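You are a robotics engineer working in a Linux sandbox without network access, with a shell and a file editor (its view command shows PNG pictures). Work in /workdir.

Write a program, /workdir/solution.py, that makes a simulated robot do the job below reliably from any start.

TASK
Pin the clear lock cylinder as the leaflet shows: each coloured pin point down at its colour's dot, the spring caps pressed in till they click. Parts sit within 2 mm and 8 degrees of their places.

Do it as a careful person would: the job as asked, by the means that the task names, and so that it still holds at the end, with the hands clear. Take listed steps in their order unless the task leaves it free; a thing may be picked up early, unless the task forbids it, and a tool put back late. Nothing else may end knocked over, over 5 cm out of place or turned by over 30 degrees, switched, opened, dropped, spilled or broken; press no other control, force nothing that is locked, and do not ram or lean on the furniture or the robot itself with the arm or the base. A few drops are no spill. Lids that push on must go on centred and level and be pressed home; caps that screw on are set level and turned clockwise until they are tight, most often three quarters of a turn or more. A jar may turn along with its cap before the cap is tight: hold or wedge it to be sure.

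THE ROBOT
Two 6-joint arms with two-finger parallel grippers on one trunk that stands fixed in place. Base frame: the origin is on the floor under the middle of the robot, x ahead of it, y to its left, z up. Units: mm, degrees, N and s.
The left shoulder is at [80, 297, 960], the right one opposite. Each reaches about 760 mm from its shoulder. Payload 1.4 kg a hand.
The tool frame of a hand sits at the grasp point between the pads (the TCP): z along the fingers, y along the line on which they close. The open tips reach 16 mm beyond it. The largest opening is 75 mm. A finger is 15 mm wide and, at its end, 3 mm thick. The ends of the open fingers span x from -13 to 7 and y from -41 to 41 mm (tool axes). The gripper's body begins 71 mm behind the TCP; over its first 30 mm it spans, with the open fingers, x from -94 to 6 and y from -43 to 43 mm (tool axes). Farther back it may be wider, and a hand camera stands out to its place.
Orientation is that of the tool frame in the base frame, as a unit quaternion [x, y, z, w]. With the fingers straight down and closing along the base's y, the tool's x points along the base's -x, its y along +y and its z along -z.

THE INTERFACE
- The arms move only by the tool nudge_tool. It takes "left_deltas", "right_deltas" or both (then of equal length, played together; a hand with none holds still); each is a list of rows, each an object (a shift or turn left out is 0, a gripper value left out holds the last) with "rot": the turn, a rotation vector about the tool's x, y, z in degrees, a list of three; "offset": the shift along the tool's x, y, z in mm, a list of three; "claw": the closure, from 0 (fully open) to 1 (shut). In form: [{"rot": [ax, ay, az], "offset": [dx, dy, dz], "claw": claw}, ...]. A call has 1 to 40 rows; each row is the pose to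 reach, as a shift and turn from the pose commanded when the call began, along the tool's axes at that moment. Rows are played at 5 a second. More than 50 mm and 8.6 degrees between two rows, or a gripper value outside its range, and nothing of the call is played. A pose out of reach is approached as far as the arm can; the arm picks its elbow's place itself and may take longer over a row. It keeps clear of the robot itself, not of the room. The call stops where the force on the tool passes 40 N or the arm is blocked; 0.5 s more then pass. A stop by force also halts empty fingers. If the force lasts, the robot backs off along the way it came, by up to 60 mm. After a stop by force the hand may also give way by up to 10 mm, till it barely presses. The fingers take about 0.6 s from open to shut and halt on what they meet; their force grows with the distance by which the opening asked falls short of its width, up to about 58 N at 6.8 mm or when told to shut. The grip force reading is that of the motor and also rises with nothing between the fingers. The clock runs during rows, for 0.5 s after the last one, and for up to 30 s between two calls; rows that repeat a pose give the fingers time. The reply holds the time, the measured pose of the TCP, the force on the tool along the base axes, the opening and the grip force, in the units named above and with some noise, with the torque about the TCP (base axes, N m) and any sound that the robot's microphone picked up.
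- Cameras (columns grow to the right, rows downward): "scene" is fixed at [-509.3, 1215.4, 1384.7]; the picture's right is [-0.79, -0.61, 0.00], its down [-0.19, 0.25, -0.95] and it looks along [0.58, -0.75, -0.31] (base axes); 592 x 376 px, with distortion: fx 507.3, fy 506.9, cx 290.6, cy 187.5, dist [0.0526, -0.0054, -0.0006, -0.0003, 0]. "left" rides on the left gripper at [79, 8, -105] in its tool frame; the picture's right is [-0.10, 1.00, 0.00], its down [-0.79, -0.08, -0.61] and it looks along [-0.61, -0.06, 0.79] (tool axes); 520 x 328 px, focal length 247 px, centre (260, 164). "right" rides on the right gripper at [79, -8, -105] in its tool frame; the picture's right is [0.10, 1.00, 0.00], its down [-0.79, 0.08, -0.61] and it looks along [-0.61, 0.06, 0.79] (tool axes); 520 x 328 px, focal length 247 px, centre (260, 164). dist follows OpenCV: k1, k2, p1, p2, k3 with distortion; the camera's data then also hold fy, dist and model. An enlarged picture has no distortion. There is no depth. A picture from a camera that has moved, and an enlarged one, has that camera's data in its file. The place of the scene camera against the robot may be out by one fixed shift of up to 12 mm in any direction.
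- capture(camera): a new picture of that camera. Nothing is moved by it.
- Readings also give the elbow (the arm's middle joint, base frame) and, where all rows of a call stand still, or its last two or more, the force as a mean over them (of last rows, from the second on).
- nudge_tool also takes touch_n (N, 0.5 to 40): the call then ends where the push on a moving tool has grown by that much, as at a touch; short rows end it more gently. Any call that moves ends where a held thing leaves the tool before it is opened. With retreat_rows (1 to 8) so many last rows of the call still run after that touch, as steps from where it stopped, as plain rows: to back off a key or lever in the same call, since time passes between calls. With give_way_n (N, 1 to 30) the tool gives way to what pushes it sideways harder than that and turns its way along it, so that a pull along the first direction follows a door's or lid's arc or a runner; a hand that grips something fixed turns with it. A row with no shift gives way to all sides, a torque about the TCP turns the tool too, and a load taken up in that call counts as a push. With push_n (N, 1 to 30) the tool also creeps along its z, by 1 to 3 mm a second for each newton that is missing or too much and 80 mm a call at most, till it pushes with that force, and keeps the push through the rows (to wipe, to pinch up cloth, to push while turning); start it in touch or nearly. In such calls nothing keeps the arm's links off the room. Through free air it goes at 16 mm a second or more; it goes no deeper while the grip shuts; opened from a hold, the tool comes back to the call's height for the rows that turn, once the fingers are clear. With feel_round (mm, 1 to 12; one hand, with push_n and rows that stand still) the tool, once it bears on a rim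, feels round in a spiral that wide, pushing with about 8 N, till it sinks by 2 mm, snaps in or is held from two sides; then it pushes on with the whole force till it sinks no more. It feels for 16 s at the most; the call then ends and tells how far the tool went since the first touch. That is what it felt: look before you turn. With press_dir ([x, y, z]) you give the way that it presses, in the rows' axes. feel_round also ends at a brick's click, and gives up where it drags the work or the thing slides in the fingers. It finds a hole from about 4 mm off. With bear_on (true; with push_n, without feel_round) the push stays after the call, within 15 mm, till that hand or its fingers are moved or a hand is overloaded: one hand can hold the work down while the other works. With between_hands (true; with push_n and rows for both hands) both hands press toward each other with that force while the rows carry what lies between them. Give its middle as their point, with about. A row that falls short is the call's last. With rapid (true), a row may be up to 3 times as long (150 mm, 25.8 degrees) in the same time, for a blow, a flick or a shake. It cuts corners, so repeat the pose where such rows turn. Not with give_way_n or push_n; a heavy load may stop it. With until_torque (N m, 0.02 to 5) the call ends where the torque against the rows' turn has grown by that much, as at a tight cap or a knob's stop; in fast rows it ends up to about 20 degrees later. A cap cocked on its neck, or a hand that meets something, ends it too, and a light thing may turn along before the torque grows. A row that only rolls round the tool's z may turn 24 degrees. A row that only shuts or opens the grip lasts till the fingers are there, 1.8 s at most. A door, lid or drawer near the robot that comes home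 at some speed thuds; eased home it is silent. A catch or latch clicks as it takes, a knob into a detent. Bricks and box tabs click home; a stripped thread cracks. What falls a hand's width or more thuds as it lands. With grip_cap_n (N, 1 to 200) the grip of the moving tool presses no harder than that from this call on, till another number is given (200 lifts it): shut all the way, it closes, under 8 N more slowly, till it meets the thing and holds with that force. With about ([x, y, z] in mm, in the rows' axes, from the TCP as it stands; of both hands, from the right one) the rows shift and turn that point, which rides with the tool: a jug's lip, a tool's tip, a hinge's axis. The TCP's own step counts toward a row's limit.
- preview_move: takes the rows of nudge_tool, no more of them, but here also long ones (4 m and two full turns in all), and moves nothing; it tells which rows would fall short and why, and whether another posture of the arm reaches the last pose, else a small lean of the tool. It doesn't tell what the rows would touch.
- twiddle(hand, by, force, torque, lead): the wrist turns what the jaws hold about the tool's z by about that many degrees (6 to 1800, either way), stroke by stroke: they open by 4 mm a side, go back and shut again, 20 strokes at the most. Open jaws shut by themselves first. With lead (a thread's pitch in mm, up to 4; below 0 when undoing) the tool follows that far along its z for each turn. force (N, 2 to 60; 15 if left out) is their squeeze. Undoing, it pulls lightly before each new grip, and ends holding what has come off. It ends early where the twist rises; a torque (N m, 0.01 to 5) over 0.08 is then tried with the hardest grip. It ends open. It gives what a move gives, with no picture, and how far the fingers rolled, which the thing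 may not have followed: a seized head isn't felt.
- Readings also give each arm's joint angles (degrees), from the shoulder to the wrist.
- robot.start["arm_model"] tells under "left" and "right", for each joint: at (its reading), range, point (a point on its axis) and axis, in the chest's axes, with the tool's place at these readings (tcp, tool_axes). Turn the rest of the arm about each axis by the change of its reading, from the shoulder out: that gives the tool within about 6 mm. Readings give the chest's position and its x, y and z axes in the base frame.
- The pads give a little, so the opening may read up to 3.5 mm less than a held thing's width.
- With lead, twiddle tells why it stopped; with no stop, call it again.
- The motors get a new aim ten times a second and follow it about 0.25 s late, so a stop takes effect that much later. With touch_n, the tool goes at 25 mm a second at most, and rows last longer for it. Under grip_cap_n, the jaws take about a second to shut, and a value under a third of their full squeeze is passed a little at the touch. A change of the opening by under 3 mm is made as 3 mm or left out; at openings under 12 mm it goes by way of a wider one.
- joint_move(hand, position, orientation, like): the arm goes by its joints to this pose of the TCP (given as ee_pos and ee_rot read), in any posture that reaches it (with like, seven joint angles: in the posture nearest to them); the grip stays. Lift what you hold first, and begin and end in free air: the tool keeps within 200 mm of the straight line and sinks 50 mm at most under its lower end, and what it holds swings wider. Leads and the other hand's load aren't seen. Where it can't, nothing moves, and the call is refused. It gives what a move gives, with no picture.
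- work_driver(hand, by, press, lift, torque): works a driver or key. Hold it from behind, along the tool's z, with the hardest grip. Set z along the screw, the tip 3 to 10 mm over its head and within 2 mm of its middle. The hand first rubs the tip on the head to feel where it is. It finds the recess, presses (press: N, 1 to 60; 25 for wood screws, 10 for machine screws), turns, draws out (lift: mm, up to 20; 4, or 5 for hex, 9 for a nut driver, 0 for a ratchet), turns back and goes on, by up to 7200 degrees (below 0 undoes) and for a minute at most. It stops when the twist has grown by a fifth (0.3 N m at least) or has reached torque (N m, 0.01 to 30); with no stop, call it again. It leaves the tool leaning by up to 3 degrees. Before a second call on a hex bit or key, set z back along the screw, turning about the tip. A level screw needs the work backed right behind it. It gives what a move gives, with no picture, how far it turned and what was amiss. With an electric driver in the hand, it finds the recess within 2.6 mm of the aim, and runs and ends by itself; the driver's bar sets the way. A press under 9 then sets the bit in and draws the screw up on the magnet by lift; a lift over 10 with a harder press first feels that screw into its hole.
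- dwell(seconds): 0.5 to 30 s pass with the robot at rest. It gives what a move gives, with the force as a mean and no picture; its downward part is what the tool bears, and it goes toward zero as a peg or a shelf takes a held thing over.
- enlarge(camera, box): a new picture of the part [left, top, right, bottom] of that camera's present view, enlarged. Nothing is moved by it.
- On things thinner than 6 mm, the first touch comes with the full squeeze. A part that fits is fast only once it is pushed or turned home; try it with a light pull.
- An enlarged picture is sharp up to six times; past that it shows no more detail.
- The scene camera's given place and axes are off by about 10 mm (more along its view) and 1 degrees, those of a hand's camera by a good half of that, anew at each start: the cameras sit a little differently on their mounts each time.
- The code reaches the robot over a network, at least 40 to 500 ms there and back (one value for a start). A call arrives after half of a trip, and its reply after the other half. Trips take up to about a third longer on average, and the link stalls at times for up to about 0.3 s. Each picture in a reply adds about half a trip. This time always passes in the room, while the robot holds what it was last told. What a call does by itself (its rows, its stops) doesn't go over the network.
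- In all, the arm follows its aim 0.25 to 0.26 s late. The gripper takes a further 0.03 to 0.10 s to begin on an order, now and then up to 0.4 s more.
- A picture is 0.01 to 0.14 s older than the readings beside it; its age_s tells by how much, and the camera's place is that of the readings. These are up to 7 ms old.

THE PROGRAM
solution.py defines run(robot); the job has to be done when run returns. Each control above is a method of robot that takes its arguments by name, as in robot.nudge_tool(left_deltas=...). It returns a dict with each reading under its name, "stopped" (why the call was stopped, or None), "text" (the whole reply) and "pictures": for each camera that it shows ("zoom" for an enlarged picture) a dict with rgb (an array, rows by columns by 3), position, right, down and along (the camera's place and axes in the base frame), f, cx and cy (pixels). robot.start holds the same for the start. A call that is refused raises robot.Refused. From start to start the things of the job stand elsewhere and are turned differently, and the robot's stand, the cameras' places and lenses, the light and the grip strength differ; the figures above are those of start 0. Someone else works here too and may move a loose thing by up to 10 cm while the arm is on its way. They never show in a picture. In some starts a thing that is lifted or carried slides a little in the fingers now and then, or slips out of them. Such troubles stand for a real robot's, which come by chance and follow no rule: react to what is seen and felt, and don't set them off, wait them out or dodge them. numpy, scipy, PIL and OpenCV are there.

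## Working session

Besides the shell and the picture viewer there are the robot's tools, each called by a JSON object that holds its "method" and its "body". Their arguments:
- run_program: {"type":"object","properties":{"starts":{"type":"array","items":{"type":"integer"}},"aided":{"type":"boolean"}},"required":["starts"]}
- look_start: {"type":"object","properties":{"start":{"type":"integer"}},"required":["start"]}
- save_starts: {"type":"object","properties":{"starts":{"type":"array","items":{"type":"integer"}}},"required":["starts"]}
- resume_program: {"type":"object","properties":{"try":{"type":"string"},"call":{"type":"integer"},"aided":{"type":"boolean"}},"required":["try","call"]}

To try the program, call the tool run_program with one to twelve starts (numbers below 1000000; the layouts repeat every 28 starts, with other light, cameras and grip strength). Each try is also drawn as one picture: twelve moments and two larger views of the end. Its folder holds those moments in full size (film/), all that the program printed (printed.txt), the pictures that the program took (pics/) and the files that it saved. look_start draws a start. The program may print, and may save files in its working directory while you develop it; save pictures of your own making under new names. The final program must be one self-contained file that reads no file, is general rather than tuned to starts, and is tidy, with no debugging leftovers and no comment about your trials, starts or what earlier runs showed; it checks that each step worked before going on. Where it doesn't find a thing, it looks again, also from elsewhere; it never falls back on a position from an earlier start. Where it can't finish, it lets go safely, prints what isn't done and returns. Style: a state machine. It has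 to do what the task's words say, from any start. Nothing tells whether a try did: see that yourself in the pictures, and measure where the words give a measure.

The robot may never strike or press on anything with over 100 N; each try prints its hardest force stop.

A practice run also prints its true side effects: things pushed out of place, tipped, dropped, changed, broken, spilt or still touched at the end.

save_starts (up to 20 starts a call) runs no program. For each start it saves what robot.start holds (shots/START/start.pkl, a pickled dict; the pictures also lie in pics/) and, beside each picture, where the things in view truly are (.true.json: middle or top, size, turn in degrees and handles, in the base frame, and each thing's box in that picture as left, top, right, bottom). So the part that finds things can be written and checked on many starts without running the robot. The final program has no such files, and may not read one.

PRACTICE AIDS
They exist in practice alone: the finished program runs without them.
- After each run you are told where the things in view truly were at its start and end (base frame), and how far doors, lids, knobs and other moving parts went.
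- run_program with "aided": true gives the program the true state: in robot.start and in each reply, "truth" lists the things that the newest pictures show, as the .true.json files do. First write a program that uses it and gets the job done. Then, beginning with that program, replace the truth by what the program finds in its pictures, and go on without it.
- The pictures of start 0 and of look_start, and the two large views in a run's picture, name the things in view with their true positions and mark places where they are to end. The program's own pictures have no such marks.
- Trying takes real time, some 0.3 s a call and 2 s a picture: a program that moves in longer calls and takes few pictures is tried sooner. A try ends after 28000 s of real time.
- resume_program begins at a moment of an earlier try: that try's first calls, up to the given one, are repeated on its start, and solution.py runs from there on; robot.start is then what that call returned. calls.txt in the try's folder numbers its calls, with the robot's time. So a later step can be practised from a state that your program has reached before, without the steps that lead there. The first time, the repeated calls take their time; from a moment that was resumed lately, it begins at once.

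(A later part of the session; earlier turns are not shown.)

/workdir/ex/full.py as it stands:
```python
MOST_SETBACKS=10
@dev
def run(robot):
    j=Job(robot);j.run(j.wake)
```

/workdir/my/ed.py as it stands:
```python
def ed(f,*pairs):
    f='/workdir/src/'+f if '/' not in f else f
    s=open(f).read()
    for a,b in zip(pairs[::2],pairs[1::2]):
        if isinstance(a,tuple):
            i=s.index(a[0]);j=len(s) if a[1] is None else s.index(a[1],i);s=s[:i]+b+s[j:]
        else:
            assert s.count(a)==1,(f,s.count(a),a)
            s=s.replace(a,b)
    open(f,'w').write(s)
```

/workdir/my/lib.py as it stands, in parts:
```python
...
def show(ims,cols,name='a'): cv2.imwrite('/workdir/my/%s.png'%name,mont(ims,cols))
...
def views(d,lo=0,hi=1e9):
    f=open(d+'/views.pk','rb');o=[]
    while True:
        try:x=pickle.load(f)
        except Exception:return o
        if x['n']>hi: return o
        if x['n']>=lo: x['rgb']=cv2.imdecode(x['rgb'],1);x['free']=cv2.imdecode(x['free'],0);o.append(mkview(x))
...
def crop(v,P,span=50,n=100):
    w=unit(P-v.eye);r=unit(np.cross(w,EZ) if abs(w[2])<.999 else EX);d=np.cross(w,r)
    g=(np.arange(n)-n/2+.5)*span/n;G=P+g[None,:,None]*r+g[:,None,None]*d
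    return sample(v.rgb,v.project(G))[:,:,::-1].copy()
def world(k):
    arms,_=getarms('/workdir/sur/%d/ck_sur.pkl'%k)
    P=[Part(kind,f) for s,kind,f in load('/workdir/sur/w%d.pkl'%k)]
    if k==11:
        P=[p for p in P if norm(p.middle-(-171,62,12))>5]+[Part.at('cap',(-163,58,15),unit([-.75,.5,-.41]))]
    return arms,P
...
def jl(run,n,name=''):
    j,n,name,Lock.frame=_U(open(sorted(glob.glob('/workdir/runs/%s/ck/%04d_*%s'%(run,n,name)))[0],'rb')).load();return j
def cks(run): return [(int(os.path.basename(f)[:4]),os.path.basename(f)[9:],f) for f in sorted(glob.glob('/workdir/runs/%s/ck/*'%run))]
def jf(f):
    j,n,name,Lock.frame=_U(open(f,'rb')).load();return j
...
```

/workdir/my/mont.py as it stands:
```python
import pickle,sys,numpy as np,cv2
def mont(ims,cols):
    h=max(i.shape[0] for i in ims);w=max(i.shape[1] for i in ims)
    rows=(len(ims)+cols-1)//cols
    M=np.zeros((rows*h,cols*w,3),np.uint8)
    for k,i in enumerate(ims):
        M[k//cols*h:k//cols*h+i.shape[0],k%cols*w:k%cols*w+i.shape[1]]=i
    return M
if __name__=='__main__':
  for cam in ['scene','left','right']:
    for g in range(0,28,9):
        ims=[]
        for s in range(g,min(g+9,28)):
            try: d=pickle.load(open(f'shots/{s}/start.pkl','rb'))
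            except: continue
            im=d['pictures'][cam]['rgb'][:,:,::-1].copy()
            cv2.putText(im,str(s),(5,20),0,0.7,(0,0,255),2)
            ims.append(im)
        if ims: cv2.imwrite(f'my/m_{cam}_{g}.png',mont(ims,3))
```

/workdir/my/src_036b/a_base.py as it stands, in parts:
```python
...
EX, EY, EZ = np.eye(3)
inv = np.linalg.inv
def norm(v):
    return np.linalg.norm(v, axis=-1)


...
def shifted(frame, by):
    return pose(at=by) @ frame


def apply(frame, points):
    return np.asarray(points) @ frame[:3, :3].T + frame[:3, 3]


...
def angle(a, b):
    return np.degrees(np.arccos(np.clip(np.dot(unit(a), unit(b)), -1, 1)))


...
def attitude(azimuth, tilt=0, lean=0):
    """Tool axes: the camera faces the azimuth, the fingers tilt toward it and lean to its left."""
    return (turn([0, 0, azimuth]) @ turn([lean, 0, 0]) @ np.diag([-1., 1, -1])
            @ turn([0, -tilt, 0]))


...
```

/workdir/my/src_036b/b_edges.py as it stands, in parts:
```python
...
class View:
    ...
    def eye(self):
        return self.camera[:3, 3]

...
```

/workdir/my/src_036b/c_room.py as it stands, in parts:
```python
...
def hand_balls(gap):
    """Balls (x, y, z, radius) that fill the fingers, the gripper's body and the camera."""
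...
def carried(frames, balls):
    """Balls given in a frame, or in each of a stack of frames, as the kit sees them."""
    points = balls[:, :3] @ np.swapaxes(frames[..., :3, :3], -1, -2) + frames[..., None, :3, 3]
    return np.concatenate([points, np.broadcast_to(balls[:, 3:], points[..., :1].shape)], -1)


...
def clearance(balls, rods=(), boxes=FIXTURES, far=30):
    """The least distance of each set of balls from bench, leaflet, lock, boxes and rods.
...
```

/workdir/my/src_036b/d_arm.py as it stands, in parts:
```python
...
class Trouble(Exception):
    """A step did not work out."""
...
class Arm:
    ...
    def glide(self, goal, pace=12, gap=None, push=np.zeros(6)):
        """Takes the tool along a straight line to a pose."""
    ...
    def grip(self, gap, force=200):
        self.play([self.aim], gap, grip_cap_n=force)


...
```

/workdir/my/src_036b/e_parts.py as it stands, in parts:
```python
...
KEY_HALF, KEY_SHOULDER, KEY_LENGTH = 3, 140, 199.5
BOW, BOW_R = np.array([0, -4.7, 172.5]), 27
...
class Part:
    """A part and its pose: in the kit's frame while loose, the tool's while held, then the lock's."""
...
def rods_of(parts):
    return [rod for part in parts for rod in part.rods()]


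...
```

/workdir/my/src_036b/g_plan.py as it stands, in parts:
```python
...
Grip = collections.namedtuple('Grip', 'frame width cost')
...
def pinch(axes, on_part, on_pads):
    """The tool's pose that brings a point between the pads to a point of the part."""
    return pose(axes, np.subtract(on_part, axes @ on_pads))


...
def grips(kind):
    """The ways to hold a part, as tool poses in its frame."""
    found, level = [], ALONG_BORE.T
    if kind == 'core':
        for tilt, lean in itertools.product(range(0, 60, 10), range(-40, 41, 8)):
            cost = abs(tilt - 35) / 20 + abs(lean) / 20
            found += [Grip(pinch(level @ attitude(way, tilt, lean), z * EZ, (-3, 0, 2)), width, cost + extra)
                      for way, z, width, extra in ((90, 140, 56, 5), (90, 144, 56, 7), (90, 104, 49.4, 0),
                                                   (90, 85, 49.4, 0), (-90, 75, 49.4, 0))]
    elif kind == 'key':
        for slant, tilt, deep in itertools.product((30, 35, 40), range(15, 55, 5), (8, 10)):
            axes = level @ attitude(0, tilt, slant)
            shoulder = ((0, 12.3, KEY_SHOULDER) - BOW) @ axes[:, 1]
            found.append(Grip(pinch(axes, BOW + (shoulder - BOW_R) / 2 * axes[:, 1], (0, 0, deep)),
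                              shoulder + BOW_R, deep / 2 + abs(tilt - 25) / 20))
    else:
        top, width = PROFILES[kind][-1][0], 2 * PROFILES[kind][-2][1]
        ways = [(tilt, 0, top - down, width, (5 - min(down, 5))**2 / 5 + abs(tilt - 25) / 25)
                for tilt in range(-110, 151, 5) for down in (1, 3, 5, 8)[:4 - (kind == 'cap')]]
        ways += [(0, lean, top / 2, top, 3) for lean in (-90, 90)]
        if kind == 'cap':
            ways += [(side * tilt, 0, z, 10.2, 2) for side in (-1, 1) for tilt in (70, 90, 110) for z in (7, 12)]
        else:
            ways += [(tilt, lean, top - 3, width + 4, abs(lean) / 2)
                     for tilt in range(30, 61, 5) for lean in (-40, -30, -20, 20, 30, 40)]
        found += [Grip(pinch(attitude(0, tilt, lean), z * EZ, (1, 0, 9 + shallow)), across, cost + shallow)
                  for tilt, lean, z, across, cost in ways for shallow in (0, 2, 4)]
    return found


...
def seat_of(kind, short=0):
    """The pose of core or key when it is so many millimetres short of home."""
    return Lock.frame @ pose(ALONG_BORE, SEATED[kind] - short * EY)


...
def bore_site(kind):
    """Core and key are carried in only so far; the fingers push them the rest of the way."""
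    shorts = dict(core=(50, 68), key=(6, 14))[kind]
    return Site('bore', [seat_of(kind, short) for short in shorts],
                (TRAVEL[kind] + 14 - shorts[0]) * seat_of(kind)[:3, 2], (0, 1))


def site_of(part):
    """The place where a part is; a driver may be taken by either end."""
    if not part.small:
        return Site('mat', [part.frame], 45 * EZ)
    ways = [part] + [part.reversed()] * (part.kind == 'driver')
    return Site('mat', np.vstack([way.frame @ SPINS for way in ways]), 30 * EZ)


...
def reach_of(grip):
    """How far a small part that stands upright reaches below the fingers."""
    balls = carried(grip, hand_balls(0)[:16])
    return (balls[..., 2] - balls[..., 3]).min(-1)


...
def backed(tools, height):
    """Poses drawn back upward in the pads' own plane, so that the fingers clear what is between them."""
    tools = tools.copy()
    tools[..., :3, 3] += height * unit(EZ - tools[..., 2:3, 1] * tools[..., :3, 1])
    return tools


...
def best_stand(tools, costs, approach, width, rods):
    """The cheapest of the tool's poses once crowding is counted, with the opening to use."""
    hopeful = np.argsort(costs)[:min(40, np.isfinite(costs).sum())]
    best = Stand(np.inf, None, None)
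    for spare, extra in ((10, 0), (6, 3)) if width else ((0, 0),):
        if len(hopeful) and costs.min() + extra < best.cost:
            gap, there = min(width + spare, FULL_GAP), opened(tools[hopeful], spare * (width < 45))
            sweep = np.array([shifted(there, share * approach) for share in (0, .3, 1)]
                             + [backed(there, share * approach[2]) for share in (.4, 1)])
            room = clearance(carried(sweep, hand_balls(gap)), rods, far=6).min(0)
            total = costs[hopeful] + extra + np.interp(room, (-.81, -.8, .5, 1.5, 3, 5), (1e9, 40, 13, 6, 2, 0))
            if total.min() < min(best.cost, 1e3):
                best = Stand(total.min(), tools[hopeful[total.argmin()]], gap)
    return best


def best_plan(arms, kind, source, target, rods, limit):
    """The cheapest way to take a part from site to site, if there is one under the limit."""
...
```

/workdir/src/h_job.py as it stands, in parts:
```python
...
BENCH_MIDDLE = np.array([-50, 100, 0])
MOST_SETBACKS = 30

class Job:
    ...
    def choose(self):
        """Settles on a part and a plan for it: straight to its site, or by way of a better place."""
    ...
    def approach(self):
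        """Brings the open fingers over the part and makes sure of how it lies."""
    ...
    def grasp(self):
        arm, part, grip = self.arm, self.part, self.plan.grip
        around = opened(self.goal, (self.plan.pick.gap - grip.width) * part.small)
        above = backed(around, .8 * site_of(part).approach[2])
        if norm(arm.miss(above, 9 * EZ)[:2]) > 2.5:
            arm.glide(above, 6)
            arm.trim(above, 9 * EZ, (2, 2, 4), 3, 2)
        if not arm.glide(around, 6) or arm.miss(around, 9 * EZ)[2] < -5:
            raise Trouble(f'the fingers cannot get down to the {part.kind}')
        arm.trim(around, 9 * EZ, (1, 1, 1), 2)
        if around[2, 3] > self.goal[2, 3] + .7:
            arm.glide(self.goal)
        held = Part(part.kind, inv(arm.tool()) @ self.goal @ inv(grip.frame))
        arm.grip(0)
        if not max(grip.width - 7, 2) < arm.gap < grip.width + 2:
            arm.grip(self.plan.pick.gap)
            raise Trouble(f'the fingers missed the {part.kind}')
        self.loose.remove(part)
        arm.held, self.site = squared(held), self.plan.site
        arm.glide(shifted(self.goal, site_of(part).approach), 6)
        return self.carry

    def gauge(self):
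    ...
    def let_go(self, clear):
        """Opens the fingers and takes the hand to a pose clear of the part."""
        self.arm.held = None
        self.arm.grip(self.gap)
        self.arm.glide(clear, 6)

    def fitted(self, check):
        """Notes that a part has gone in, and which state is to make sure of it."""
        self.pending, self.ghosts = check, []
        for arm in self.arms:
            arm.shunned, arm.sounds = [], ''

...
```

```bash
cd /workdir; sed -n 140,356p src/b_edges.py
```

```text
        edges.box(box, 8, -1, 3)
    for x, y in HOLDERS:
        edges.circle((x, y, HOLDER_Z), 6.3, EZ, 10, 1)
    for x, y in RACK:
        edges.circle((x, y, RACK_Z), 6.2, EZ, 8, 1)
    return edges


def lock_edges():
    edges = Edges()
    edges.box(PLINTH, 12)
    edges.box(TOWER, 6)
    for y in CHAMBERS:
        edges.circle((DOT_X, y, DOT_Z), 5, EZ, 12, -1)
        edges.circle((LOCK_X, y, LOCK_TOP), 6.45, EZ, 12)
    arc = np.radians(np.arange(5, 65, 9))[:, None]
    for x, side in ((TOWER[0], -EX), (TOWER[3], EX)):
        edges.line((x, LOCK_FRONT, LOCK_TOP - 2), (x, LOCK_BACK, LOCK_TOP - 2), 20, [side])
        out = np.cos(arc) * side + np.sin(arc) * EZ
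        for y, end in ((LOCK_FRONT, -EY), (LOCK_BACK, EY)):
            foot, top = np.array([x, y, 92]), np.array([x, y, LOCK_TOP])
            edges.line(foot, top, 7, [end, side])
            edges.line(foot - 1.6 * end, top - 1.6 * end, 7, [-end, side])
            edges.add((LOCK_X, y, BORE_Z) + 34 * out, np.cross(EY, out), [end, out])
            edges.line((LOCK_X, y, 23) + 34 * side, (LOCK_X, y, BORE_Z) + 34 * side, 6, [end])
    for y, end in ((LOCK_FRONT, -EY), (LOCK_BACK, EY)):
        edges.circle((LOCK_X, y, BORE_Z), BORE_R, end, 24)
    return edges


BOARD_EDGES, LOCK_EDGES = board_edges(), lock_edges()


class Trace:
    """A rigid model's edges in one view. place(x) takes them into the camera's frame."""

    STEP = .5

    def __init__(self, view, image, rows, place, x):
        self.view, self.place = view, place
        frame = place(x)
        at = view.pixels(apply(frame, rows[:, 0]))
        seen = view.shows(at)
        rows, self.at = rows[seen], at[seen]
        self.points = rows[:, 0]
        along = unit(view.pixels(apply(frame, rows[:, 0] + .1 * rows[:, 1])) - self.at)
        self.across, self.along = along[:, ::-1] * (1, -1), along
        bright = view.pixels(apply(frame, rows[:, 0] + .1 * rows[:, 2])) - self.at
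        self.sign = np.sign((bright * self.across).sum(1)) * rows[:, 2].any(1)
        self.slopes = np.stack([self.offsets(x + .01 * e) / .01 for e in np.eye(len(x))], 1)
        self.image = image

    def offsets(self, x):
        moved = self.view.pixels(apply(self.place(x), self.points))
        return ((moved - self.at) * self.across).sum(1)

    def contrast(self, reach):
        """Edge strength across each point, from -reach to reach pixels."""
        steps = np.arange(-reach - self.STEP, reach + 1.1 * self.STEP, self.STEP)
        line = self.at[:, None] + self.across[:, None] * steps[:, None]
        values = sum(sample(self.image, line + k * self.along[:, None]) for k in (-1.2, 0, 1.2)) / 3
        strength = norm(values[:, 2:] - values[:, :-2])
        rising = values[:, 2:].max(2) - values[:, :-2].max(2)
        return strength * np.where(rising * self.sign[:, None] < 0, .1, 1)


def best_guess(contrast, slopes, spread, reach, draws=500):
    """Searches the prior for the step that lays most points on edges."""
    rng = np.random.default_rng(0)
    ridge = np.maximum(contrast - .7 * cv2.blur(contrast, (17, 1)), 0)
    reward = (ridge / (ridge + 5)).astype(np.float32)
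    pick = rng.permutation(len(slopes))[:260]
    reward, slopes = reward[pick], slopes[pick]
    root, rows = np.linalg.cholesky(spread), np.arange(len(pick))
    best = np.zeros((1, len(spread)))
    for width in (1, .5, .25, .12):
        tries = best[rng.integers(len(best), size=draws)]
        tries = np.vstack([best, tries + width * rng.normal(size=tries.shape)])
        blurred = cv2.GaussianBlur(reward, (0, 1), max(1, width * reach * .3), sigmaY=.1)
        index = np.rint((tries @ root.T @ slopes.T + reach) / Trace.STEP).astype(int)
        within = (index >= 0) & (index < reward.shape[1])
        score = (blurred[rows, np.clip(index, 0, reward.shape[1] - 1)] * within).mean(1)
        best = tries[np.argsort(.002 * (tries**2).sum(1) - score)[:12]]
    return root @ best[0]


def nearest_edges(contrast, reach):
    """For each point the offset of its edge and how much that edge counts."""
    steps = np.arange(contrast.shape[1]) * Trace.STEP - reach
    left, middle, right = contrast[:, :-2], contrast[:, 1:-1], contrast[:, 2:]
    merit = np.sqrt(middle) * (middle >= left) * (middle > right) * np.exp(-(steps[1:-1] / reach)**2)
    rows, peak = np.arange(len(contrast)), merit.argmax(1)
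    a, b, c = left[rows, peak], middle[rows, peak], right[rows, peak]
    fine = np.clip(.5 * (a - c) / np.minimum(a - 2 * b + c, -1e-6), -1, 1)
    return steps[peak + 1] + Trace.STEP * fine, np.clip((b - 3) / 10, 0, 1) * (merit.max(1) > 0)


def fit_edges(views, outline, place, spread, search=True, slack=.7):
    """Fits a model to edges in the views.

    x is the model's unknown step, with prior covariance spread; place(x, view) is the model's
    pose in the view's camera and outline(eye, x, view) its edges as seen from there.
    Returns x, the information that the pictures gave, and the share of points on edges.
    """
    x, images = np.zeros(len(spread)), [view.smooth() for view in views]

    def trace():
        traces = [Trace(view, image, outline(inv(place(x, view))[:3, 3], x, view),
                        lambda step, view=view: place(step, view), x)
                  for view, image in zip(views, images)]
        return traces, np.concatenate([t.slopes for t in traces])

    traces, slopes = trace()
    if len(slopes) < 12:
        return x, np.zeros_like(spread), 0.
    doubt = np.percentile(np.sqrt((slopes @ spread * slopes).sum(1)), 80)
    if search and doubt > .8:
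        reach = int(np.clip(3 * doubt, 3, 30))
        x = best_guess(np.concatenate([t.contrast(reach) for t in traces]), slopes, spread, reach)
    for reach in (4, 3, 2, 2):
        traces, slopes = trace()
        if len(slopes) < 12:
            return x, np.zeros_like(spread), 0.
        miss, trust = nearest_edges(np.concatenate([t.contrast(reach) for t in traces]), reach)
        step = np.zeros_like(x)
        for _ in range(3):
            left = miss - slopes @ step
            weight = trust / (1 + (left / (.5 * reach * slack))**2)**2 / slack**2
            information = slopes.T @ (slopes * weight[:, None])
            step = np.linalg.solve(information + inv(spread),
                                   slopes.T @ (weight * miss) - inv(spread) @ x)
        x = x + step
    return x, information, float(np.mean(np.sqrt(trust) * (np.abs(left) < 1.2 * slack)))


def fit_camera(views, camera, spread, rods=(), slip=.3):
    """Corrects a camera's pose by those edges of board and lock that the rods don't hide.

    The lock may have slid by about slip mm. Returns what fit_edges does, and the lock's frame.
    """
    of_lock = [copy.copy(view) for view in views]

    def model(x, view):
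        return Lock.slid(*x[6:]) if view in of_lock else pose()

    def place(x, view):
        return inv(camera @ twist(x[:6])) @ model(x, view)

    def outline(eye, x, view):
        rows = (LOCK_EDGES if view in of_lock else BOARD_EDGES).facing(eye)
        rows = rows[view.shows(view.pixels(apply(place(x, view), rows[:, 0])))]
        points, eye = apply(model(x, view), rows[:, 0]), apply(model(x, view), eye)
        return rows[~screened(points, eye) & ~behind_rods(points, eye, rods)]

    sliding = np.diag([slip, slip, slip / 2])**2
    x, both, share = fit_edges(views + of_lock, outline, place, block_diag(spread, sliding))
    information = both[:6, :6] - both[:6, 6:] @ np.linalg.solve(both[6:, 6:] + inv(sliding), both[6:, :6])
    return x[:6], information, share, Lock.slid(*x[6:])


def round_spots(view):
    """Small ellipses in a picture: column, row, long diameter, and whether dark inside."""
    value = cv2.resize(view.smooth().max(2), None, fx=2, fy=2, interpolation=cv2.INTER_CUBIC)
    found = []
    for level in range(50, 240, 18):
        contours, nesting = cv2.findContours((value > level).astype(np.uint8), cv2.RETR_CCOMP,
                                             cv2.CHAIN_APPROX_NONE)
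        for k, contour in enumerate(contours):
            if not 18 < len(contour) < 200:
                continue
            middle, axes, slant = cv2.fitEllipse(contour)
            if not 4 < min(axes) > max(axes) / 4:
                continue
            radii = norm((contour[:, 0] - middle) @ turn([0, 0, slant])[:2, :2] * 2 / axes)
            if np.abs(radii - 1).max() * min(axes) < 2.4:
                found.append((*(np.array(middle) - .5) / 2, max(axes) / 2, nesting[0, k, 3] >= 0))
    found, spots = np.array(found).reshape(-1, 4), []
    while len(found):
        same = norm(found[:, :2] - found[0, :2]) < 2
        if same.sum() > 1:
            spots.append(np.median(found[same], 0))
        found = found[~same]
    return np.array(spots).reshape(-1, 4)


MARKS = np.array([(x, y, HOLDER_Z) for x, y in HOLDERS] + [(x, y, RACK_Z) for x, y in RACK]
                 + [(DOT_X, y, DOT_Z) for y in CHAMBERS], float)
MARK_IS_HOLE = MARKS[:, 0] != DOT_X


def find_kit(view):
    """The camera's pose from the kit's holes and dots, given only its rough height and slope."""
    spots, guesses = round_spots(view), {}
    alike = (spots[:, 3:] == MARK_IS_HOLE)
    loose = np.diag(1 / np.array([30, 30, 30, 4, 4, 4.])**2)
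    for spot, mark in zip(*np.nonzero(alike)):
        start = shifted(view.camera, MARKS[mark] - view.at_height(spots[spot, :2], MARKS[mark, 2]))
        if not 7 < spots[spot, 2] * apply(inv(start), MARKS[mark])[2] / view.f < 18:
            continue
        x = np.zeros(6)
        for reach in (8, 8, 6, 4, 2):
            at, *moved = [view.pixels(apply(inv(start @ twist(x + .01 * e)), MARKS))
                          for e in np.eye(7, 6, -1)]
            i, j = np.nonzero(alike & (norm(spots[:, None, :2] - at) < reach))
            if len(i) < 3:
                break
            slopes = ((np.stack(moved, -1) - at[..., None]) / .01)[j].reshape(-1, 6)
            x = x + np.linalg.solve(slopes.T @ slopes + loose,
                                    slopes.T @ (spots[i, :2] - at[j]).ravel() - loose @ x)
        if len(i) >= 7:
            guesses[tuple(i), tuple(j)] = start @ twist(x)
    best, best_share = None, .45
    for pairs in sorted(guesses, key=lambda pairs: -len(pairs[0]))[:4]:
        x, _, share, _ = fit_camera([view], guesses[pairs], np.diag([2, 2, 2, .4, .4, .4])**2)
        if share > best_share:
            best, best_share = guesses[pairs] @ twist(x), share
    return best
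```

```bash
cd /workdir; export OMP_NUM_THREADS=1 OPENBLAS_NUM_THREADS=1; cat > /tmp/k.py <<'E'
exec(open('/workdir/my/lib.py').read())
V=[v for v in views('runs/037_start110',156,190) if v.size[0]>1000]
print([(v.n,v.eye.round()) for v in V])
show([crop(v,np.array([102,-167,27]),260,400) for v in V],3)
j=jl('037_start110',155);print(j.arm.lost.frame,j.arm.root)
E
python3 /tmp/k.py
```

```text
[(161, array([ -94., -314.,  300.])), (167, array([ -56., -161.,  300.])), (172, array([-76., -69., 305.])), (178, array([ -18., -317.,  306.])), (183, array([  15., -213.,  300.])), (188, array([  41., -111.,  303.]))]
[[  1.    -0.04   0.    84.45]
 [  0.     0.01  -1.   -82.31]
 [  0.04   1.     0.01  90.62]
 [  0.     0.     0.     1.  ]] [[   1.      0.     -0.02 -506.06]
 [  -0.      1.      0.   -151.44]
 [   0.02   -0.      1.    220.76]
 [   0.      0.      0.      1.  ]]
```

View /workdir/my/a.png

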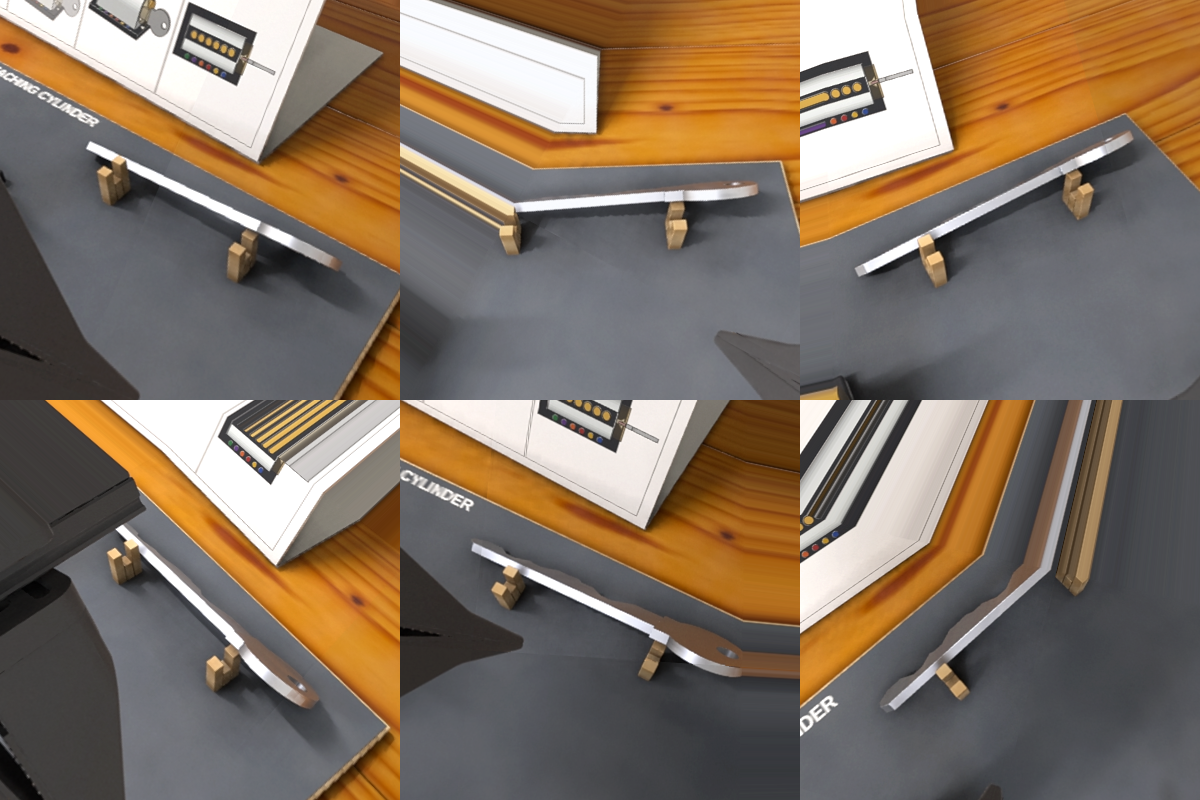

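```bash
cd /workdir; cat > my/slid.py <<'E'
import glob,re,sys,collections,numpy as np
A=collections.defaultdict(list)
for f in sorted(glob.glob('runs/03[3-9]*/out.txt')+glob.glob('runs/04*/out.txt')):
    st='';k=None
    for l in open(f):
        if ' PLAN ' in l: k=re.search(r'PLAN (\w+)',l)[1];k=k if k in('core','key','driver','cap') else 'pin';pl=l;first=True
        m=re.search(r'== (\w+)',l)
        if m: st=m[1]
        m=re.search(r' fit .* d \[(.*?)\] \[(.*?)\]',l)
        if m and st in('carry','drop_in','slide_in') and k:
            d=np.array(m[1].split(),float);r=np.array(m[2].split(),float);A[k].append(np.r_[d,r])
            if np.linalg.norm(d)>(3 if k not in('core','key') else 7): print(f[5:17],l.split()[0],k,st,first,d,r,re.search(r'z \[.*?\]',pl)[0])
            first=False
for k,a in A.items(): a=np.array(a);print(k,len(a),np.median(a,0).round(1),np.percentile(abs(a-np.median(a,0)),80,0).round(1))
E
python3 my/slid.py; grep -h "held thing left" runs/03[3-9]*/out.txt | sed 's/.*row \([0-9]*\).*/\1/' | tr '\n' ' '
```

```text
034_start1/o #603 pin carry True [ 3.  -0.1 -4.3] [-0.4  0.6  0. ] z [ 0.71  0.   -0.71]
034_start18/ #467 pin carry True [ 1.7 -0.2 -2.6] [-0.1  1.7  0. ] z [ 0.34  0.   -0.94]
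034_start18/ #497 pin carry True [ 2.2  0.3 -2.3] [-0.1  1.3 -0. ] z [ 0.5   0.   -0.87]
034_start4/o #466 pin carry True [ 0.9 -0.2 -3. ] [-0.1  2.3  0. ] z [ 0.34  0.   -0.94]
035_start36/ #232 pin carry True [ 2.2  0.8 -4.1] [ 0.3 -4.6 -0. ] z [ 0.5   0.   -0.87]
035_start45/ #272 pin carry True [ 2.4 -0.1 -3.9] [-0.3 -5.  -0. ] z [ 0.42  0.   -0.91]
035_start48/ #540 cap carry True [-0.1 -0.4 -3.1] [-0.9  4.1 -0. ] z [ 1.  0. -0.]
035_start52/ #355 pin carry True [ 1.5  0.3 -4.6] [-0.3 -5.1 -0. ] z [ 0.5   0.   -0.87]
035_start55/ #552 cap carry True [4.3 0.  2.1] [ 0.3 -2.  -0. ] z [ 0.91  0.   -0.42]
036_start47/ #510 driver carry True [-3.7 -0.3  1. ] [-1.2 -4.4 -0. ] z [ 0.82 -0.2  -0.54]
036_start53/ #200 key carry False [14.6  0.5 -5.2] [  0.3  11.8 -20.6] z [ 0.42 -0.78 -0.45]
036_start53/ #204 key carry False [10.3 -0.6  4. ] [-2.7  4.  -5.7] z [ 0.42 -0.78 -0.45]
036_start53/ #208 key carry False [ 9.9 -0.9  4.4] [-3.   3.4 -5.6] z [ 0.42 -0.78 -0.45]
036_start61/ #217 pin carry True [ 2.   0.2 -2.7] [0.6 2.  0. ] z [ 0.34  0.   -0.94]
036_start61/ #236 pin carry True [ 2.5  0.1 -3.5] [-0.1  2.2 -0. ] z [ 0.42  0.   -0.91]
036_start61/ #456 driver carry True [5.5 0.4 2.8] [4.2 0.3 0.2] z [ 0.87  0.32 -0.38]
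036_start65/ #349 pin carry True [ 2.2  0.2 -2.6] [ 0.1  1.8 -0. ] z [ 0.42  0.   -0.91]
036_start84/ #301 pin carry True [ 1.5 -0.2 -3. ] [ 0.7 -5.7  0. ] z [ 0.98  0.   -0.17]
037_start109 #308 pin carry True [ 2.6  0.2 -4.1] [-0.2 -4.5 -0. ] z [ 0.5   0.   -0.87]
037_start122 #389 pin carry True [0.8 0.  2.9] [ 0.5  4.  -0. ] z [ 0.42  0.   -0.91]
037_start122 #447 driver carry True [-4.5 -0.3 -0.2] [-1.8 -0.3  0. ] z [ 0.17  0.   -0.98]
037_start122 #761 cap carry True [ 2.3 -0.  -2.9] [-0.4  1.7 -0. ] z [ 1.  0. -0.]
cap 244 [ 0.2  0.  -0.2  0.   0.1  0. ] [0.8 0.3 1.  0.6 0.9 0. ]
core 45 [-0.1  0.1  0.1 -0.3  0.   0.1] [0.7 0.9 0.9 0.7 0.4 0.3]
key 49 [ 0.6  0.   0.2 -0.1  0.1  0. ] [1.4 0.8 1.6 0.6 0.7 1.2]
pin 213 [ 0.8  0.  -0.9  0.   0.8  0. ] [1.  0.2 1.3 0.4 1.  0. ]
driver 229 [0.3 0.  0.1 0.1 0.  0. ] [0.7 0.3 0.5 1.7 0.4 0. ]
4 8 9 6 6 6 6 6 8 11 9 8 4 11 14 
```

```bash
cd /workdir; for a in "034_start3 949" "035_start39 109" "035_start39 760" "035_start44 555" "036_start53 707" "036_start84 558" "037_start107 400" "037_start115 619" "037_start115 649" "037_start122 402" "037_start122 127"; do set -- $a; echo "=== $1"; awk -v n=$2 '{m=substr($1,2)+0} m>=n&&m<n+45' runs/$1/out.txt | grep -E "PLAN|grip pad|left the tool|trim pad" | tr -s ' ' | cut -c1-130 | head -6; done
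```

```text
=== 034_start3
#949 PLAN cap(-158.3,24.5,17.2 h-3 t76) right mat None cost 16.18 6 0.3 w 10.2 20.2 z [ 1. 0. -0.] [ 23. 33. 115. 19. 5. 28.]
#956 trim pad [-170.9 22.7 38.7] miss [ 1.3 -0.5 1.3 -0.2 -0.2 0.2] F [-0.8, -0.2, 1.1] gap 20.0
#959 trim pad [-168.9 26.3 17. ] miss [-0.8 -0.3 -0.7 0. -0.6 0.2] F [-0.8, -1.4, -0.6] gap 20.0
#961 grip pad [-169.1 26. 15.1] F [1.7, 0.1, 0.2] gap 9.5
#962 STOP stopped in row 8 (right hand): the held thing left the tool; the commanded pose is now the measured one []
=== 035_start39
#109 PLAN cap(-169.0,28.1,14.0 h-12 t57) right hole 9 cost 4.74 3.4 1.33 w 16 26 z [ 0.87 0. -0.5 ] [ 30. 39. 100. 29. 4. 34.]
#113 trim pad [-157.6 24.8 20.9] miss [ 0.3 0.8 0.6 0.1 -0.4 -0.1] F [0.2, -0.3, 1.5] gap 25.9
#115 grip pad [-157.5 25.5 20. ] F [1.2, 0.5, -0.6] gap 14.2
#116 STOP stopped in row 9 (right hand): the held thing left the tool; the commanded pose is now the measured one []
#138 PLAN cap(-163.9,58.7,15.0 h150 t115) left hole 8 cost 20.38 7.6 2.66 w 16 26 z [-0.91 0. -0.42] [-52. 38. 127. -34. 17. -13.]
#145 trim pad [-179.4 68.2 29.9] miss [ 4. -3.5 4.7 -0.6 -0.1 -0.1] F [-1.0, 0.3, 0.6] gap 25.9
=== 035_start39
#760 PLAN cap(-122.0,-92.1,30.9 h-13 t0) right hole 4 cost 5.83 4.8 1.02 w 16 26 z [ 0.42 0. -0.91] [ 18. 21. 124. 6. 0. -6.]
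#765 trim pad [-122. -92. 47.] miss [ 0.3 0.1 0.5 -0. -0.1 -0.1] F [-0.3, -0.4, 0.5] gap 25.9
#766 grip pad [-122.1 -91.7 47. ] F [-0.5, -0.3, 1.1] gap 14.2
#767 STOP stopped in row 6 (right hand): the held thing left the tool; the commanded pose is now the measured one []
#785 PLAN cap(-122.0,34.0,30.5 h0 t0) right hole 3 cost 6.31 4.8 1.5 w 16 26 z [ 0.42 0. -0.91] [ 35. 31. 109. 11. -3. 0.]
#789 trim pad [-122. 35.6 70.1] miss [ 0.7 -1.1 1.1 -0.1 -0.2 -0.1] F [0.5, 0.8, 0.4] gap 25.9
=== 035_start44
#555 PLAN cap(-121.8,75.9,30.5 h177 t0) left hole 1 cost 6.33 4.8 1.51 w 16 26 z [ 0.42 0. -0.91] [-40. 30. 111. 14. -5. 8.]
#559 trim pad [-121.9 75.6 46.9] miss [ 0.5 -0.2 0.6 -0.1 -0.1 -0. ] F [-0.1, 0.7, 0.1] gap 26.0
#560 grip pad [-122.5 75.2 46.4] F [-0.1, 0.5, 2.6] gap 14.2
#561 STOP stopped in row 6 (left hand): the held thing left the tool; the commanded pose is now the measured one []
#580 PLAN cap(-121.7,75.9,30.4 h-137 t0) right hole 1 cost 7.03 5.0 2.0 w 16 26 z [ 0.5 0. -0.87] [ 45. 34. 107. 10. 3. -2.]
#587 trim pad [-120.4 77.3 48. ] miss [-0.8 -0.9 -0.8 -0.2 0.1 -0.6] F [-0.3, -1.1, 1.2] gap 26.0
=== 036_start53
#707 PLAN cap(-121.8,-50.0,30.6 h-87 t0) left hole 4 cost 7.15 5.2 1.92 w 16 26 z [ 0.57 0. -0.82] [-42. 42. 93. 12. -8. 16.]
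#713 trim pad [-123.7 -47.4 68. ] miss [ 1.7 -2.5 3.5 -0.7 0.1 -0.2] F [-0.8, 0.7, -0.9] gap 26.0
#720 trim pad [-123.7 -48.6 45.1] miss [ 1.7 -1.3 2.4 -0.4 -0.1 0.2] F [-0.4, 1.5, 0.6] gap 26.0
#721 grip pad [-123.4 -48.4 45.1] F [-1.2, 1.7, -0.2] gap 14.5
#722 STOP stopped in row 6 (left hand): the held thing left the tool; the commanded pose is now the measured one []
=== 036_start84
#558 PLAN cap(-122.0,34.0,31.1 h164 t0) left hole 3 cost 5.63 3.0 2.58 w 16 26 z [ 0.34 0. -0.94] [-39. 34. 103. 26. -12. 41.]
#565 trim pad [-122.7 32.4 45. ] miss [ 0.9 0.7 0.9 -0.3 -0.2 0.1] F [-1.2, 0.4, -0.3] gap 25.9
#566 grip pad [-121.6 33.6 45. ] F [-1.8, 0.5, 0.1] gap 14.2
#567 STOP stopped in row 6 (left hand): the held thing left the tool; the commanded pose is now the measured one []
#585 PLAN cap(-122.0,118.0,30.9 h-103 t0) left hole 0 cost 5.74 5.2 0.53 w 16 26 z [ 0.26 0. -0.97] [-31. 27. 113. 24. 1. 1.]
#589 trim pad [-121.4 118.4 47.2] miss [-0. -0.8 0.3 -0.3 -0.1 -0. ] F [0.0, -0.8, 1.0] gap 25.9
=== 037_start107
#400 PLAN driver(90.1,258.0,21.1 h23 t0) left hole 3 cost 9.27 8.0 0.02 w 12 22 z [ 0.71 0. -0.71] [-3. 65. 59. 13. -4. 2.]
#405 trim pad [ 90. 257.4 31.7] miss [-0.2 0.5 -0.1 0.4 -1. 0.3] F [-3.2, -0.8, 1.0] gap 22.3
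#406 grip pad [ 90.2 257.7 31.9] F [-2.6, 0.3, 1.1] gap 10.1
#407 STOP stopped in row 8 (left hand): the held thing left the tool; the commanded pose is now the measured one []
#425 PLAN driver(83.1,185.0,21.1 h-82 t0) left hole 3 cost 9.26 8.0 0.01 w 12 22 z [ 0.71 0. -0.71] [-11. 66. 59. 13. 2. -3.]
#437 trim pad [ 82.8 184.8 31.7] miss [ 0.1 0.2 -0.1 -0.6 -0.8 0.1] F [-0.4, 0.6, -0.1] gap 22.0
=== 037_start115
#619 PLAN cap(-44.2,-171.5,18.0 h35 t84) right hole 2 cost 6.42 4.4 2.01 w 16 26 z [ 1. 0. -0.09] [ 1. 65. 54. 64. 1. -32.]
#629 trim pad [ -35.3 -163. 16.6] miss [ 1.7 -0.1 1.6 -0. -0.9 0. ] F [-4.1, -0.1, 0.8] gap 26.4
#630 grip pad [ -35.2 -163. 16.9] F [-0.4, -1.1, 0.7] gap 14.5
#631 STOP stopped in row 8 (right hand): the held thing left the tool; the commanded pose is now the measured one []
#649 PLAN cap(-40.3,-171.5,18.2 h29 t84) right hole 2 cost 15.98 4.4 11.58 w 16 26 z [ 1. 0. -0.09] [ 0. 67. 48. 67. 1. -27.]
#654 trim pad [ -27.1 -164.7 17.6] miss [-0. 0.2 0.9 0.1 -0.4 -0. ] F [-2.3, -0.3, 0.3] gap 25.9
=== 037_start115
#649 PLAN cap(-40.3,-171.5,18.2 h29 t84) right hole 2 cost 15.98 4.4 11.58 w 16 26 z [ 1. 0. -0.09] [ 0. 67. 48. 67. 1. -27.]
#654 trim pad [ -27.1 -164.7 17.6] miss [-0. 0.2 0.9 0.1 -0.4 -0. ] F [-2.3, -0.3, 0.3] gap 25.9
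#655 grip pad [ -27.1 -164.4 17.6] F [-1.1, 0.0, 0.4] gap 14.2
#657 STOP stopped in row 4 (right hand): the held thing left the tool; the commanded pose is now the measured one []
#674 PLAN cap(-27.5,-162.9,18.1 h28 t84) right hole 2 cost 16.24 6.4 9.84 w 16 26 z [ 1. 0. -0.09] [ 4. 66. 50. 62. -8. -21.]
#678 trim pad [ -16.7 -150.2 44.4] miss [-0. -1.9 0.6 0. -0.1 -0.1] F [3.4, 1.3, -0.8] gap 25.9
=== 037_start122
#402 PLAN driver(13.0,393.0,9.9 h-44 t0) left hole 0 cost 6.94 5.6 0.0 w 12 22 z [ 0.09 0. -1. ] [19. 56. 68. 44. -2. -0.]
#412 trim pad [ 15.2 394.5 17.7] miss [-0.9 -1.5 0.4 0.4 -0.3 0. ] F [-2.6, -0.9, -0.4] gap 22.4
#413 grip pad [ 14.7 393.5 18.2] F [-3.0, -1.6, -0.5] gap 10.3
#415 STOP stopped in row 14 (left hand): the held thing left the tool; the commanded pose is now the measured one []
#433 PLAN driver(83.2,185.0,21.0 h0 t0) left hole 0 cost 7.06 5.4 0.02 w 12 22 z [ 0.17 0. -0.98] [-7. 62. 53. 48. -1. -6.]
#438 trim pad [ 83.6 185.4 49.7] miss [ 1.1 -0.4 3.4 -0.3 -0.5 0. ] F [4.3, -0.2, -0.6] gap 22.0
=== 037_start122
#127 PLAN core(-69.7,-283.4,37.7 [-1.2 -1.4 80.9]) right mat None cost 13.9 1.75 2.43 w 49.4 59.4 z [ 0. -1. -0.] [ 8. 45. 89. 48.
#134 trim pad [ -70.9 -283.3 26.4] miss [ 0.5 0.1 0.5 -0. -0.5 0. ] F [-2.4, -0.7, -1.0] gap 59.1
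#135 grip pad [ -70.8 -283.5 26.2] F [-1.7, -0.6, -0.2] gap 48.5
#136 STOP stopped in row 11 (right hand): the held thing left the tool; the commanded pose is now the measured one []
#154 PLAN core(-70.1,-284.0,38.1 [-1.5 -0.6 80.3]) right mat None cost 13.34 1.75 1.8 w 49.4 59.4 z [ 0. -1. -0.] [ 8. 45. 89. 48.
#162 trim pad [ -71.2 -284. 27.9] miss [ 0.3 -0.1 -0.3 -0. -0.6 -0.6] F [-2.2, -0.9, 0.4] gap 58.9
```

```bash
cd /workdir; python3 - <<'E'
exec(open('my/ed.py').read())
ed('g_plan.py',
'''    """The cheapest of the tool's poses once crowding is counted, with the opening to use."""
''','''    """The cheapest of the tool's poses once crowding is counted, with the opening to use.

    What lies right under the fingertips crowds them less than what stands beside them.
    """
''',
'''                             + [backed(there, share * approach[2]) for share in (.4, 1)])
            room = clearance(carried(sweep, hand_balls(gap)), rods, far=6).min(0)
''','''                             + [backed(there, height) for height in (3, .4 * approach[2], approach[2])])
            lowest, *others = clearance(carried(sweep, hand_balls(gap)), rods, far=6)
            room = np.min([np.maximum(lowest, 2.5 * lowest), *others], 0)
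''')
ed('h_job.py',
'''        arm.glide(shifted(self.goal, site_of(part).approach), 6)
        return self.carry
''','''        width = arm.gap
        arm.glide(shifted(self.goal, site_of(part).approach), 6)
        if part.small and arm.gap < width - 2:
            arm.glide(shifted(self.goal, 2 * EZ), 6)
            self.gap, self.last_seen = self.plan.pick.gap, part.middle
            self.let_go(above)
            raise Trouble(f'the {part.kind} slid in the fingers and was put back')
        return self.carry
''',
'MOST_SETBACKS = 30','MOST_SETBACKS = 12                                  # in a row, with no part fitted in between',
'self.pending, self.ghosts = check, []','self.pending, self.ghosts, self.setbacks = check, [], 0')
E
printf '@dev\ndef run(robot):\n    j=Job(robot);j.run(j.wake)\n' > ex/full.py
grep -h "PLAN key" runs/03[3-7]*/out.txt | sed 's/.* w \([0-9.]*\) .*z \(\[[^]]*\]\).*/\1 \2/' | sort | uniq -c
export OMP_NUM_THREADS=1 OPENBLAS_NUM_THREADS=1; cat > my/replan.py <<'E'
exec(open('/workdir/my/lib.py').read())
import re
for run in sys.argv[1:]:
  L=[l for l in open('runs/%s/out.txt'%run) if ' PLAN ' in l]
  for n,name,f in cks(run):
    if name!='choose': continue
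    j=jf(f);old=[l for l in L if l.startswith('#%d '%n)]
    if not old: continue
    try: j.choose()
    except Trouble as t: print(n,t);continue
    p=j.plan;h=inv(p.grip.frame);top=apply(h,j.part.length*EZ)
    print(n,j.part.kind,'t%d'%angle(j.part.axis,EZ),p.site.name,'%.1f %.1f %.1f'%(p.cost,p.grip.cost,p.pick.cost),'reach %.1f'%reach_of(p.grip.frame),p.grip.frame[:3,2],'| old',re.search(r'cost (.*?) w',old[0])[1])
E
python3 my/replan.py 037_start115
```

```text
      1 62.82 [ 0.77 -0.49 -0.41]
      1 63.37 [ 0.42 -0.74 -0.52]
     19 63.65 [ 0.42 -0.78 -0.45]
      3 63.65 [ 0.5  -0.75 -0.43]
      9 63.65 [ 0.64 -0.66 -0.38]
      4 63.65 [ 0.71 -0.61 -0.35]
111 core t88 bore 4.1 0.2 0.8 reach 96.2 [ 0.   -0.87 -0.5 ] | old 4.13 0.25 0.77
150 key t90 bore 9.9 4.8 1.6 reach 161.5 [ 0.64 -0.66 -0.38] | old 10.26 5.75 1.78
192 yellow t0 hole 2.4 0.8 0.2 reach 10.9 [ 0.42  0.   -0.91] | old 5.51 4.8 0.24
212 blue t0 hole 0.3 0.2 0.1 reach 14.8 [ 0.5   0.   -0.87] | old 0.46 0.2 0.08
235 purple t0 hole 0.2 0.2 0.0 reach 20.8 [ 0.5   0.   -0.87] | old 0.25 0.2 0.04
255 green t0 hole 0.8 0.2 0.1 reach 11.8 [ 0.5   0.   -0.87] | old 2.32 1.0 0.14
273 orange t0 hole 1.1 1.0 0.0 reach 15.1 [ 0.77  0.   -0.64] | old 1.06 1.0 0.01
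295 red t90 hole 11.0 6.8 2.5 reach 10.4 [ 0.97  0.   -0.26] | old 17.52 9.8 4.6
325 driver t0 hole 5.1 1.8 0.0 reach 9.1 [ 0.77  0.   -0.64] | old 9.3 8.0 0.0
346 driver t0 hole 5.1 1.8 0.0 reach 9.1 [ 0.77  0.   -0.64] | old 9.3 8.0 0.0
370 driver t0 hole 5.1 1.8 0.0 reach 9.1 [ 0.77  0.   -0.64] | old 9.57 8.0 0.0
394 driver t0 hole 5.1 1.4 0.0 reach 8.8 [ 0.64  0.   -0.77] | old 8.94 7.8 0.05
415 driver t0 hole 5.9 1.8 0.0 reach 9.1 [ 0.77  0.   -0.64] | old 10.04 8.2 0.02
440 driver t0 hole 4.6 3.0 0.0 reach 10.6 [ 0.5   0.   -0.87] | old 8.15 7.4 0.04
470 cap t84 hole 5.4 2.4 2.9 reach 26.2 [ 1.    0.   -0.09] | old 5.37 2.4 2.88
508 cap t0 hole 3.8 3.0 0.8 reach 27.6 [ 0.5   0.   -0.87] | old 6.58 5.0 1.58
538 cap t0 hole 3.1 2.8 0.3 reach 27.7 [ 0.42  0.   -0.91] | old 6.13 4.8 1.33
570 cap t0 hole 2.9 2.8 0.1 reach 27.7 [ 0.42  0.   -0.91] | old 6.04 4.8 1.24
600 cap t77 hole 17.5 6.0 1.0 reach 6.7 [ 1.  0. -0.] | old 16.48 6 0.22
619 cap t84 hole 4.5 2.4 2.1 reach 26.2 [ 1.    0.   -0.09] | old 6.42 4.4 2.01
649 cap t84 hole 13.7 2.4 11.3 reach 26.2 [ 1.    0.   -0.09] | old 15.98 4.4 11.58
674 cap t84 hole 13.6 4.4 9.2 reach 26.4 [ 1.    0.   -0.09] | old 16.24 6.4 9.84
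712 cap t85 hole 19.7 6.0 3.3 reach 6.7 [ 1.  0. -0.] | old 19.97 6 4.19
728 cap t84 hole 4.3 2.4 1.9 reach 26.2 [ 1.    0.   -0.09] | old 6.23 4.4 1.77
```

```bash
cd /workdir; python3 - <<'E'
exec(open('my/ed.py').read())
ed('g_plan.py',
("        for slant, tilt, deep in itertools.product((30, 35, 40)","    else:\n        top, width"),
'''        shoulder = np.array([0, 12.3, KEY_SHOULDER])
        for slant, tilt, shallow in itertools.product((30, 35, 40), range(15, 55, 5), range(4)):
            axes = level @ attitude(0, tilt, slant)
            width = (shoulder - BOW) @ axes[:, 1] + BOW_R
            found.append(Grip(pinch(axes, shoulder, (-1, width / 2, 8.5 + shallow)), width,
                              2 + 2 * shallow + abs(tilt - 25) / 20))
''')
E
export OMP_NUM_THREADS=1 OPENBLAS_NUM_THREADS=1; cat > /tmp/k.py <<'E'
exec(open('/workdir/my/lib.py').read())
for k in range(28):
    try: arms,P=world(k)
    except Exception as e: continue
    key=[p for p in P if p.kind=='key'][0];rods=rods_of([p for p in P if p.small]+[Part('core',seat_of('core'))])
    p=best_plan(arms,'key',site_of(key),bore_site('key'),rods,70)
    print(k,'%.1f %.1f %.1f w%.2f'%(p.cost,p.grip.cost,p.pick.cost,p.grip.width),p.pick.gap.round(),p.grip.frame[:3,2],apply(inv(p.grip.frame),[(0,12.3,140),BOW])[:,::2].ravel())
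E
python3 /tmp/k.py
```

```text
0 7.3 2.5 1.0 w63.65 74.0 [ 0.26 -0.84 -0.48] [-1.    8.5  -1.4   7.02]
1 8.6 2.8 0.9 w63.65 74.0 [ 0.64 -0.66 -0.38] [-1.    8.5  -1.98  7.33]
2 7.7 2.0 1.1 w63.65 74.0 [ 0.42 -0.78 -0.45] [-1.    8.5  -1.65  7.12]
3 10.1 2.8 1.7 w63.65 74.0 [ 0.64 -0.66 -0.38] [-1.    8.5  -1.98  7.33]
4 8.5 2.0 1.5 w63.65 74.0 [ 0.42 -0.78 -0.45] [-1.    8.5  -1.65  7.12]
5 7.8 2.0 1.2 w63.65 74.0 [ 0.42 -0.78 -0.45] [-1.    8.5  -1.65  7.12]
6 8.0 2.5 1.4 w63.65 74.0 [ 0.26 -0.84 -0.48] [-1.    8.5  -1.4   7.02]
7 8.8 2.0 1.7 w63.65 74.0 [ 0.42 -0.78 -0.45] [-1.    8.5  -1.65  7.12]
8 8.5 2.2 1.6 w63.65 74.0 [ 0.34 -0.81 -0.47] [-1.    8.5  -1.52  7.06]
9 7.6 2.5 1.1 w63.65 74.0 [ 0.26 -0.84 -0.48] [-1.    8.5  -1.4   7.02]
10 7.5 2.0 1.0 w63.65 74.0 [ 0.42 -0.78 -0.45] [-1.    8.5  -1.65  7.12]
11 8.2 2.0 1.4 w63.65 74.0 [ 0.42 -0.78 -0.45] [-1.    8.5  -1.65  7.12]
12 7.6 2.5 1.2 w63.65 74.0 [ 0.26 -0.84 -0.48] [-1.    8.5  -1.4   7.02]
13 7.7 2.2 1.1 w63.65 74.0 [ 0.34 -0.81 -0.47] [-1.    8.5  -1.52  7.06]
14 7.8 2.5 1.2 w63.65 74.0 [ 0.26 -0.84 -0.48] [-1.    8.5  -1.4   7.02]
15 9.4 3.0 1.2 w63.65 74.0 [ 0.71 -0.61 -0.35] [-1.    8.5  -2.08  7.42]
16 7.8 2.2 1.2 w63.65 74.0 [ 0.34 -0.81 -0.47] [-1.    8.5  -1.52  7.06]
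17 7.8 2.5 1.2 w63.65 74.0 [ 0.26 -0.84 -0.48] [-1.    8.5  -1.4   7.02]
18 8.2 2.5 1.4 w63.65 74.0 [ 0.26 -0.84 -0.48] [-1.    8.5  -1.4   7.02]
19 8.8 2.8 1.1 w63.65 74.0 [ 0.64 -0.66 -0.38] [-1.    8.5  -1.98  7.33]
20 9.4 2.8 1.4 w63.65 74.0 [ 0.64 -0.66 -0.38] [-1.    8.5  -1.98  7.33]
21 7.7 2.5 1.2 w63.65 74.0 [ 0.26 -0.84 -0.48] [-1.    8.5  -1.4   7.02]
22 9.5 2.2 1.8 w63.65 74.0 [ 0.5  -0.75 -0.43] [-1.    8.5  -1.76  7.18]
23 8.8 2.8 1.0 w63.65 74.0 [ 0.64 -0.66 -0.38] [-1.    8.5  -1.98  7.33]
24 8.5 2.2 1.2 w63.65 74.0 [ 0.5  -0.75 -0.43] [-1.    8.5  -1.76  7.18]
25 7.7 2.0 1.3 w63.65 74.0 [ 0.42 -0.78 -0.45] [-1.    8.5  -1.65  7.12]
26 10.1 2.8 1.9 w63.65 74.0 [ 0.64 -0.66 -0.38] [-1.    8.5  -1.98  7.33]
27 9.5 3.0 1.5 w63.65 74.0 [ 0.71 -0.61 -0.35] [-1.    8.5  -2.08  7.42]
```

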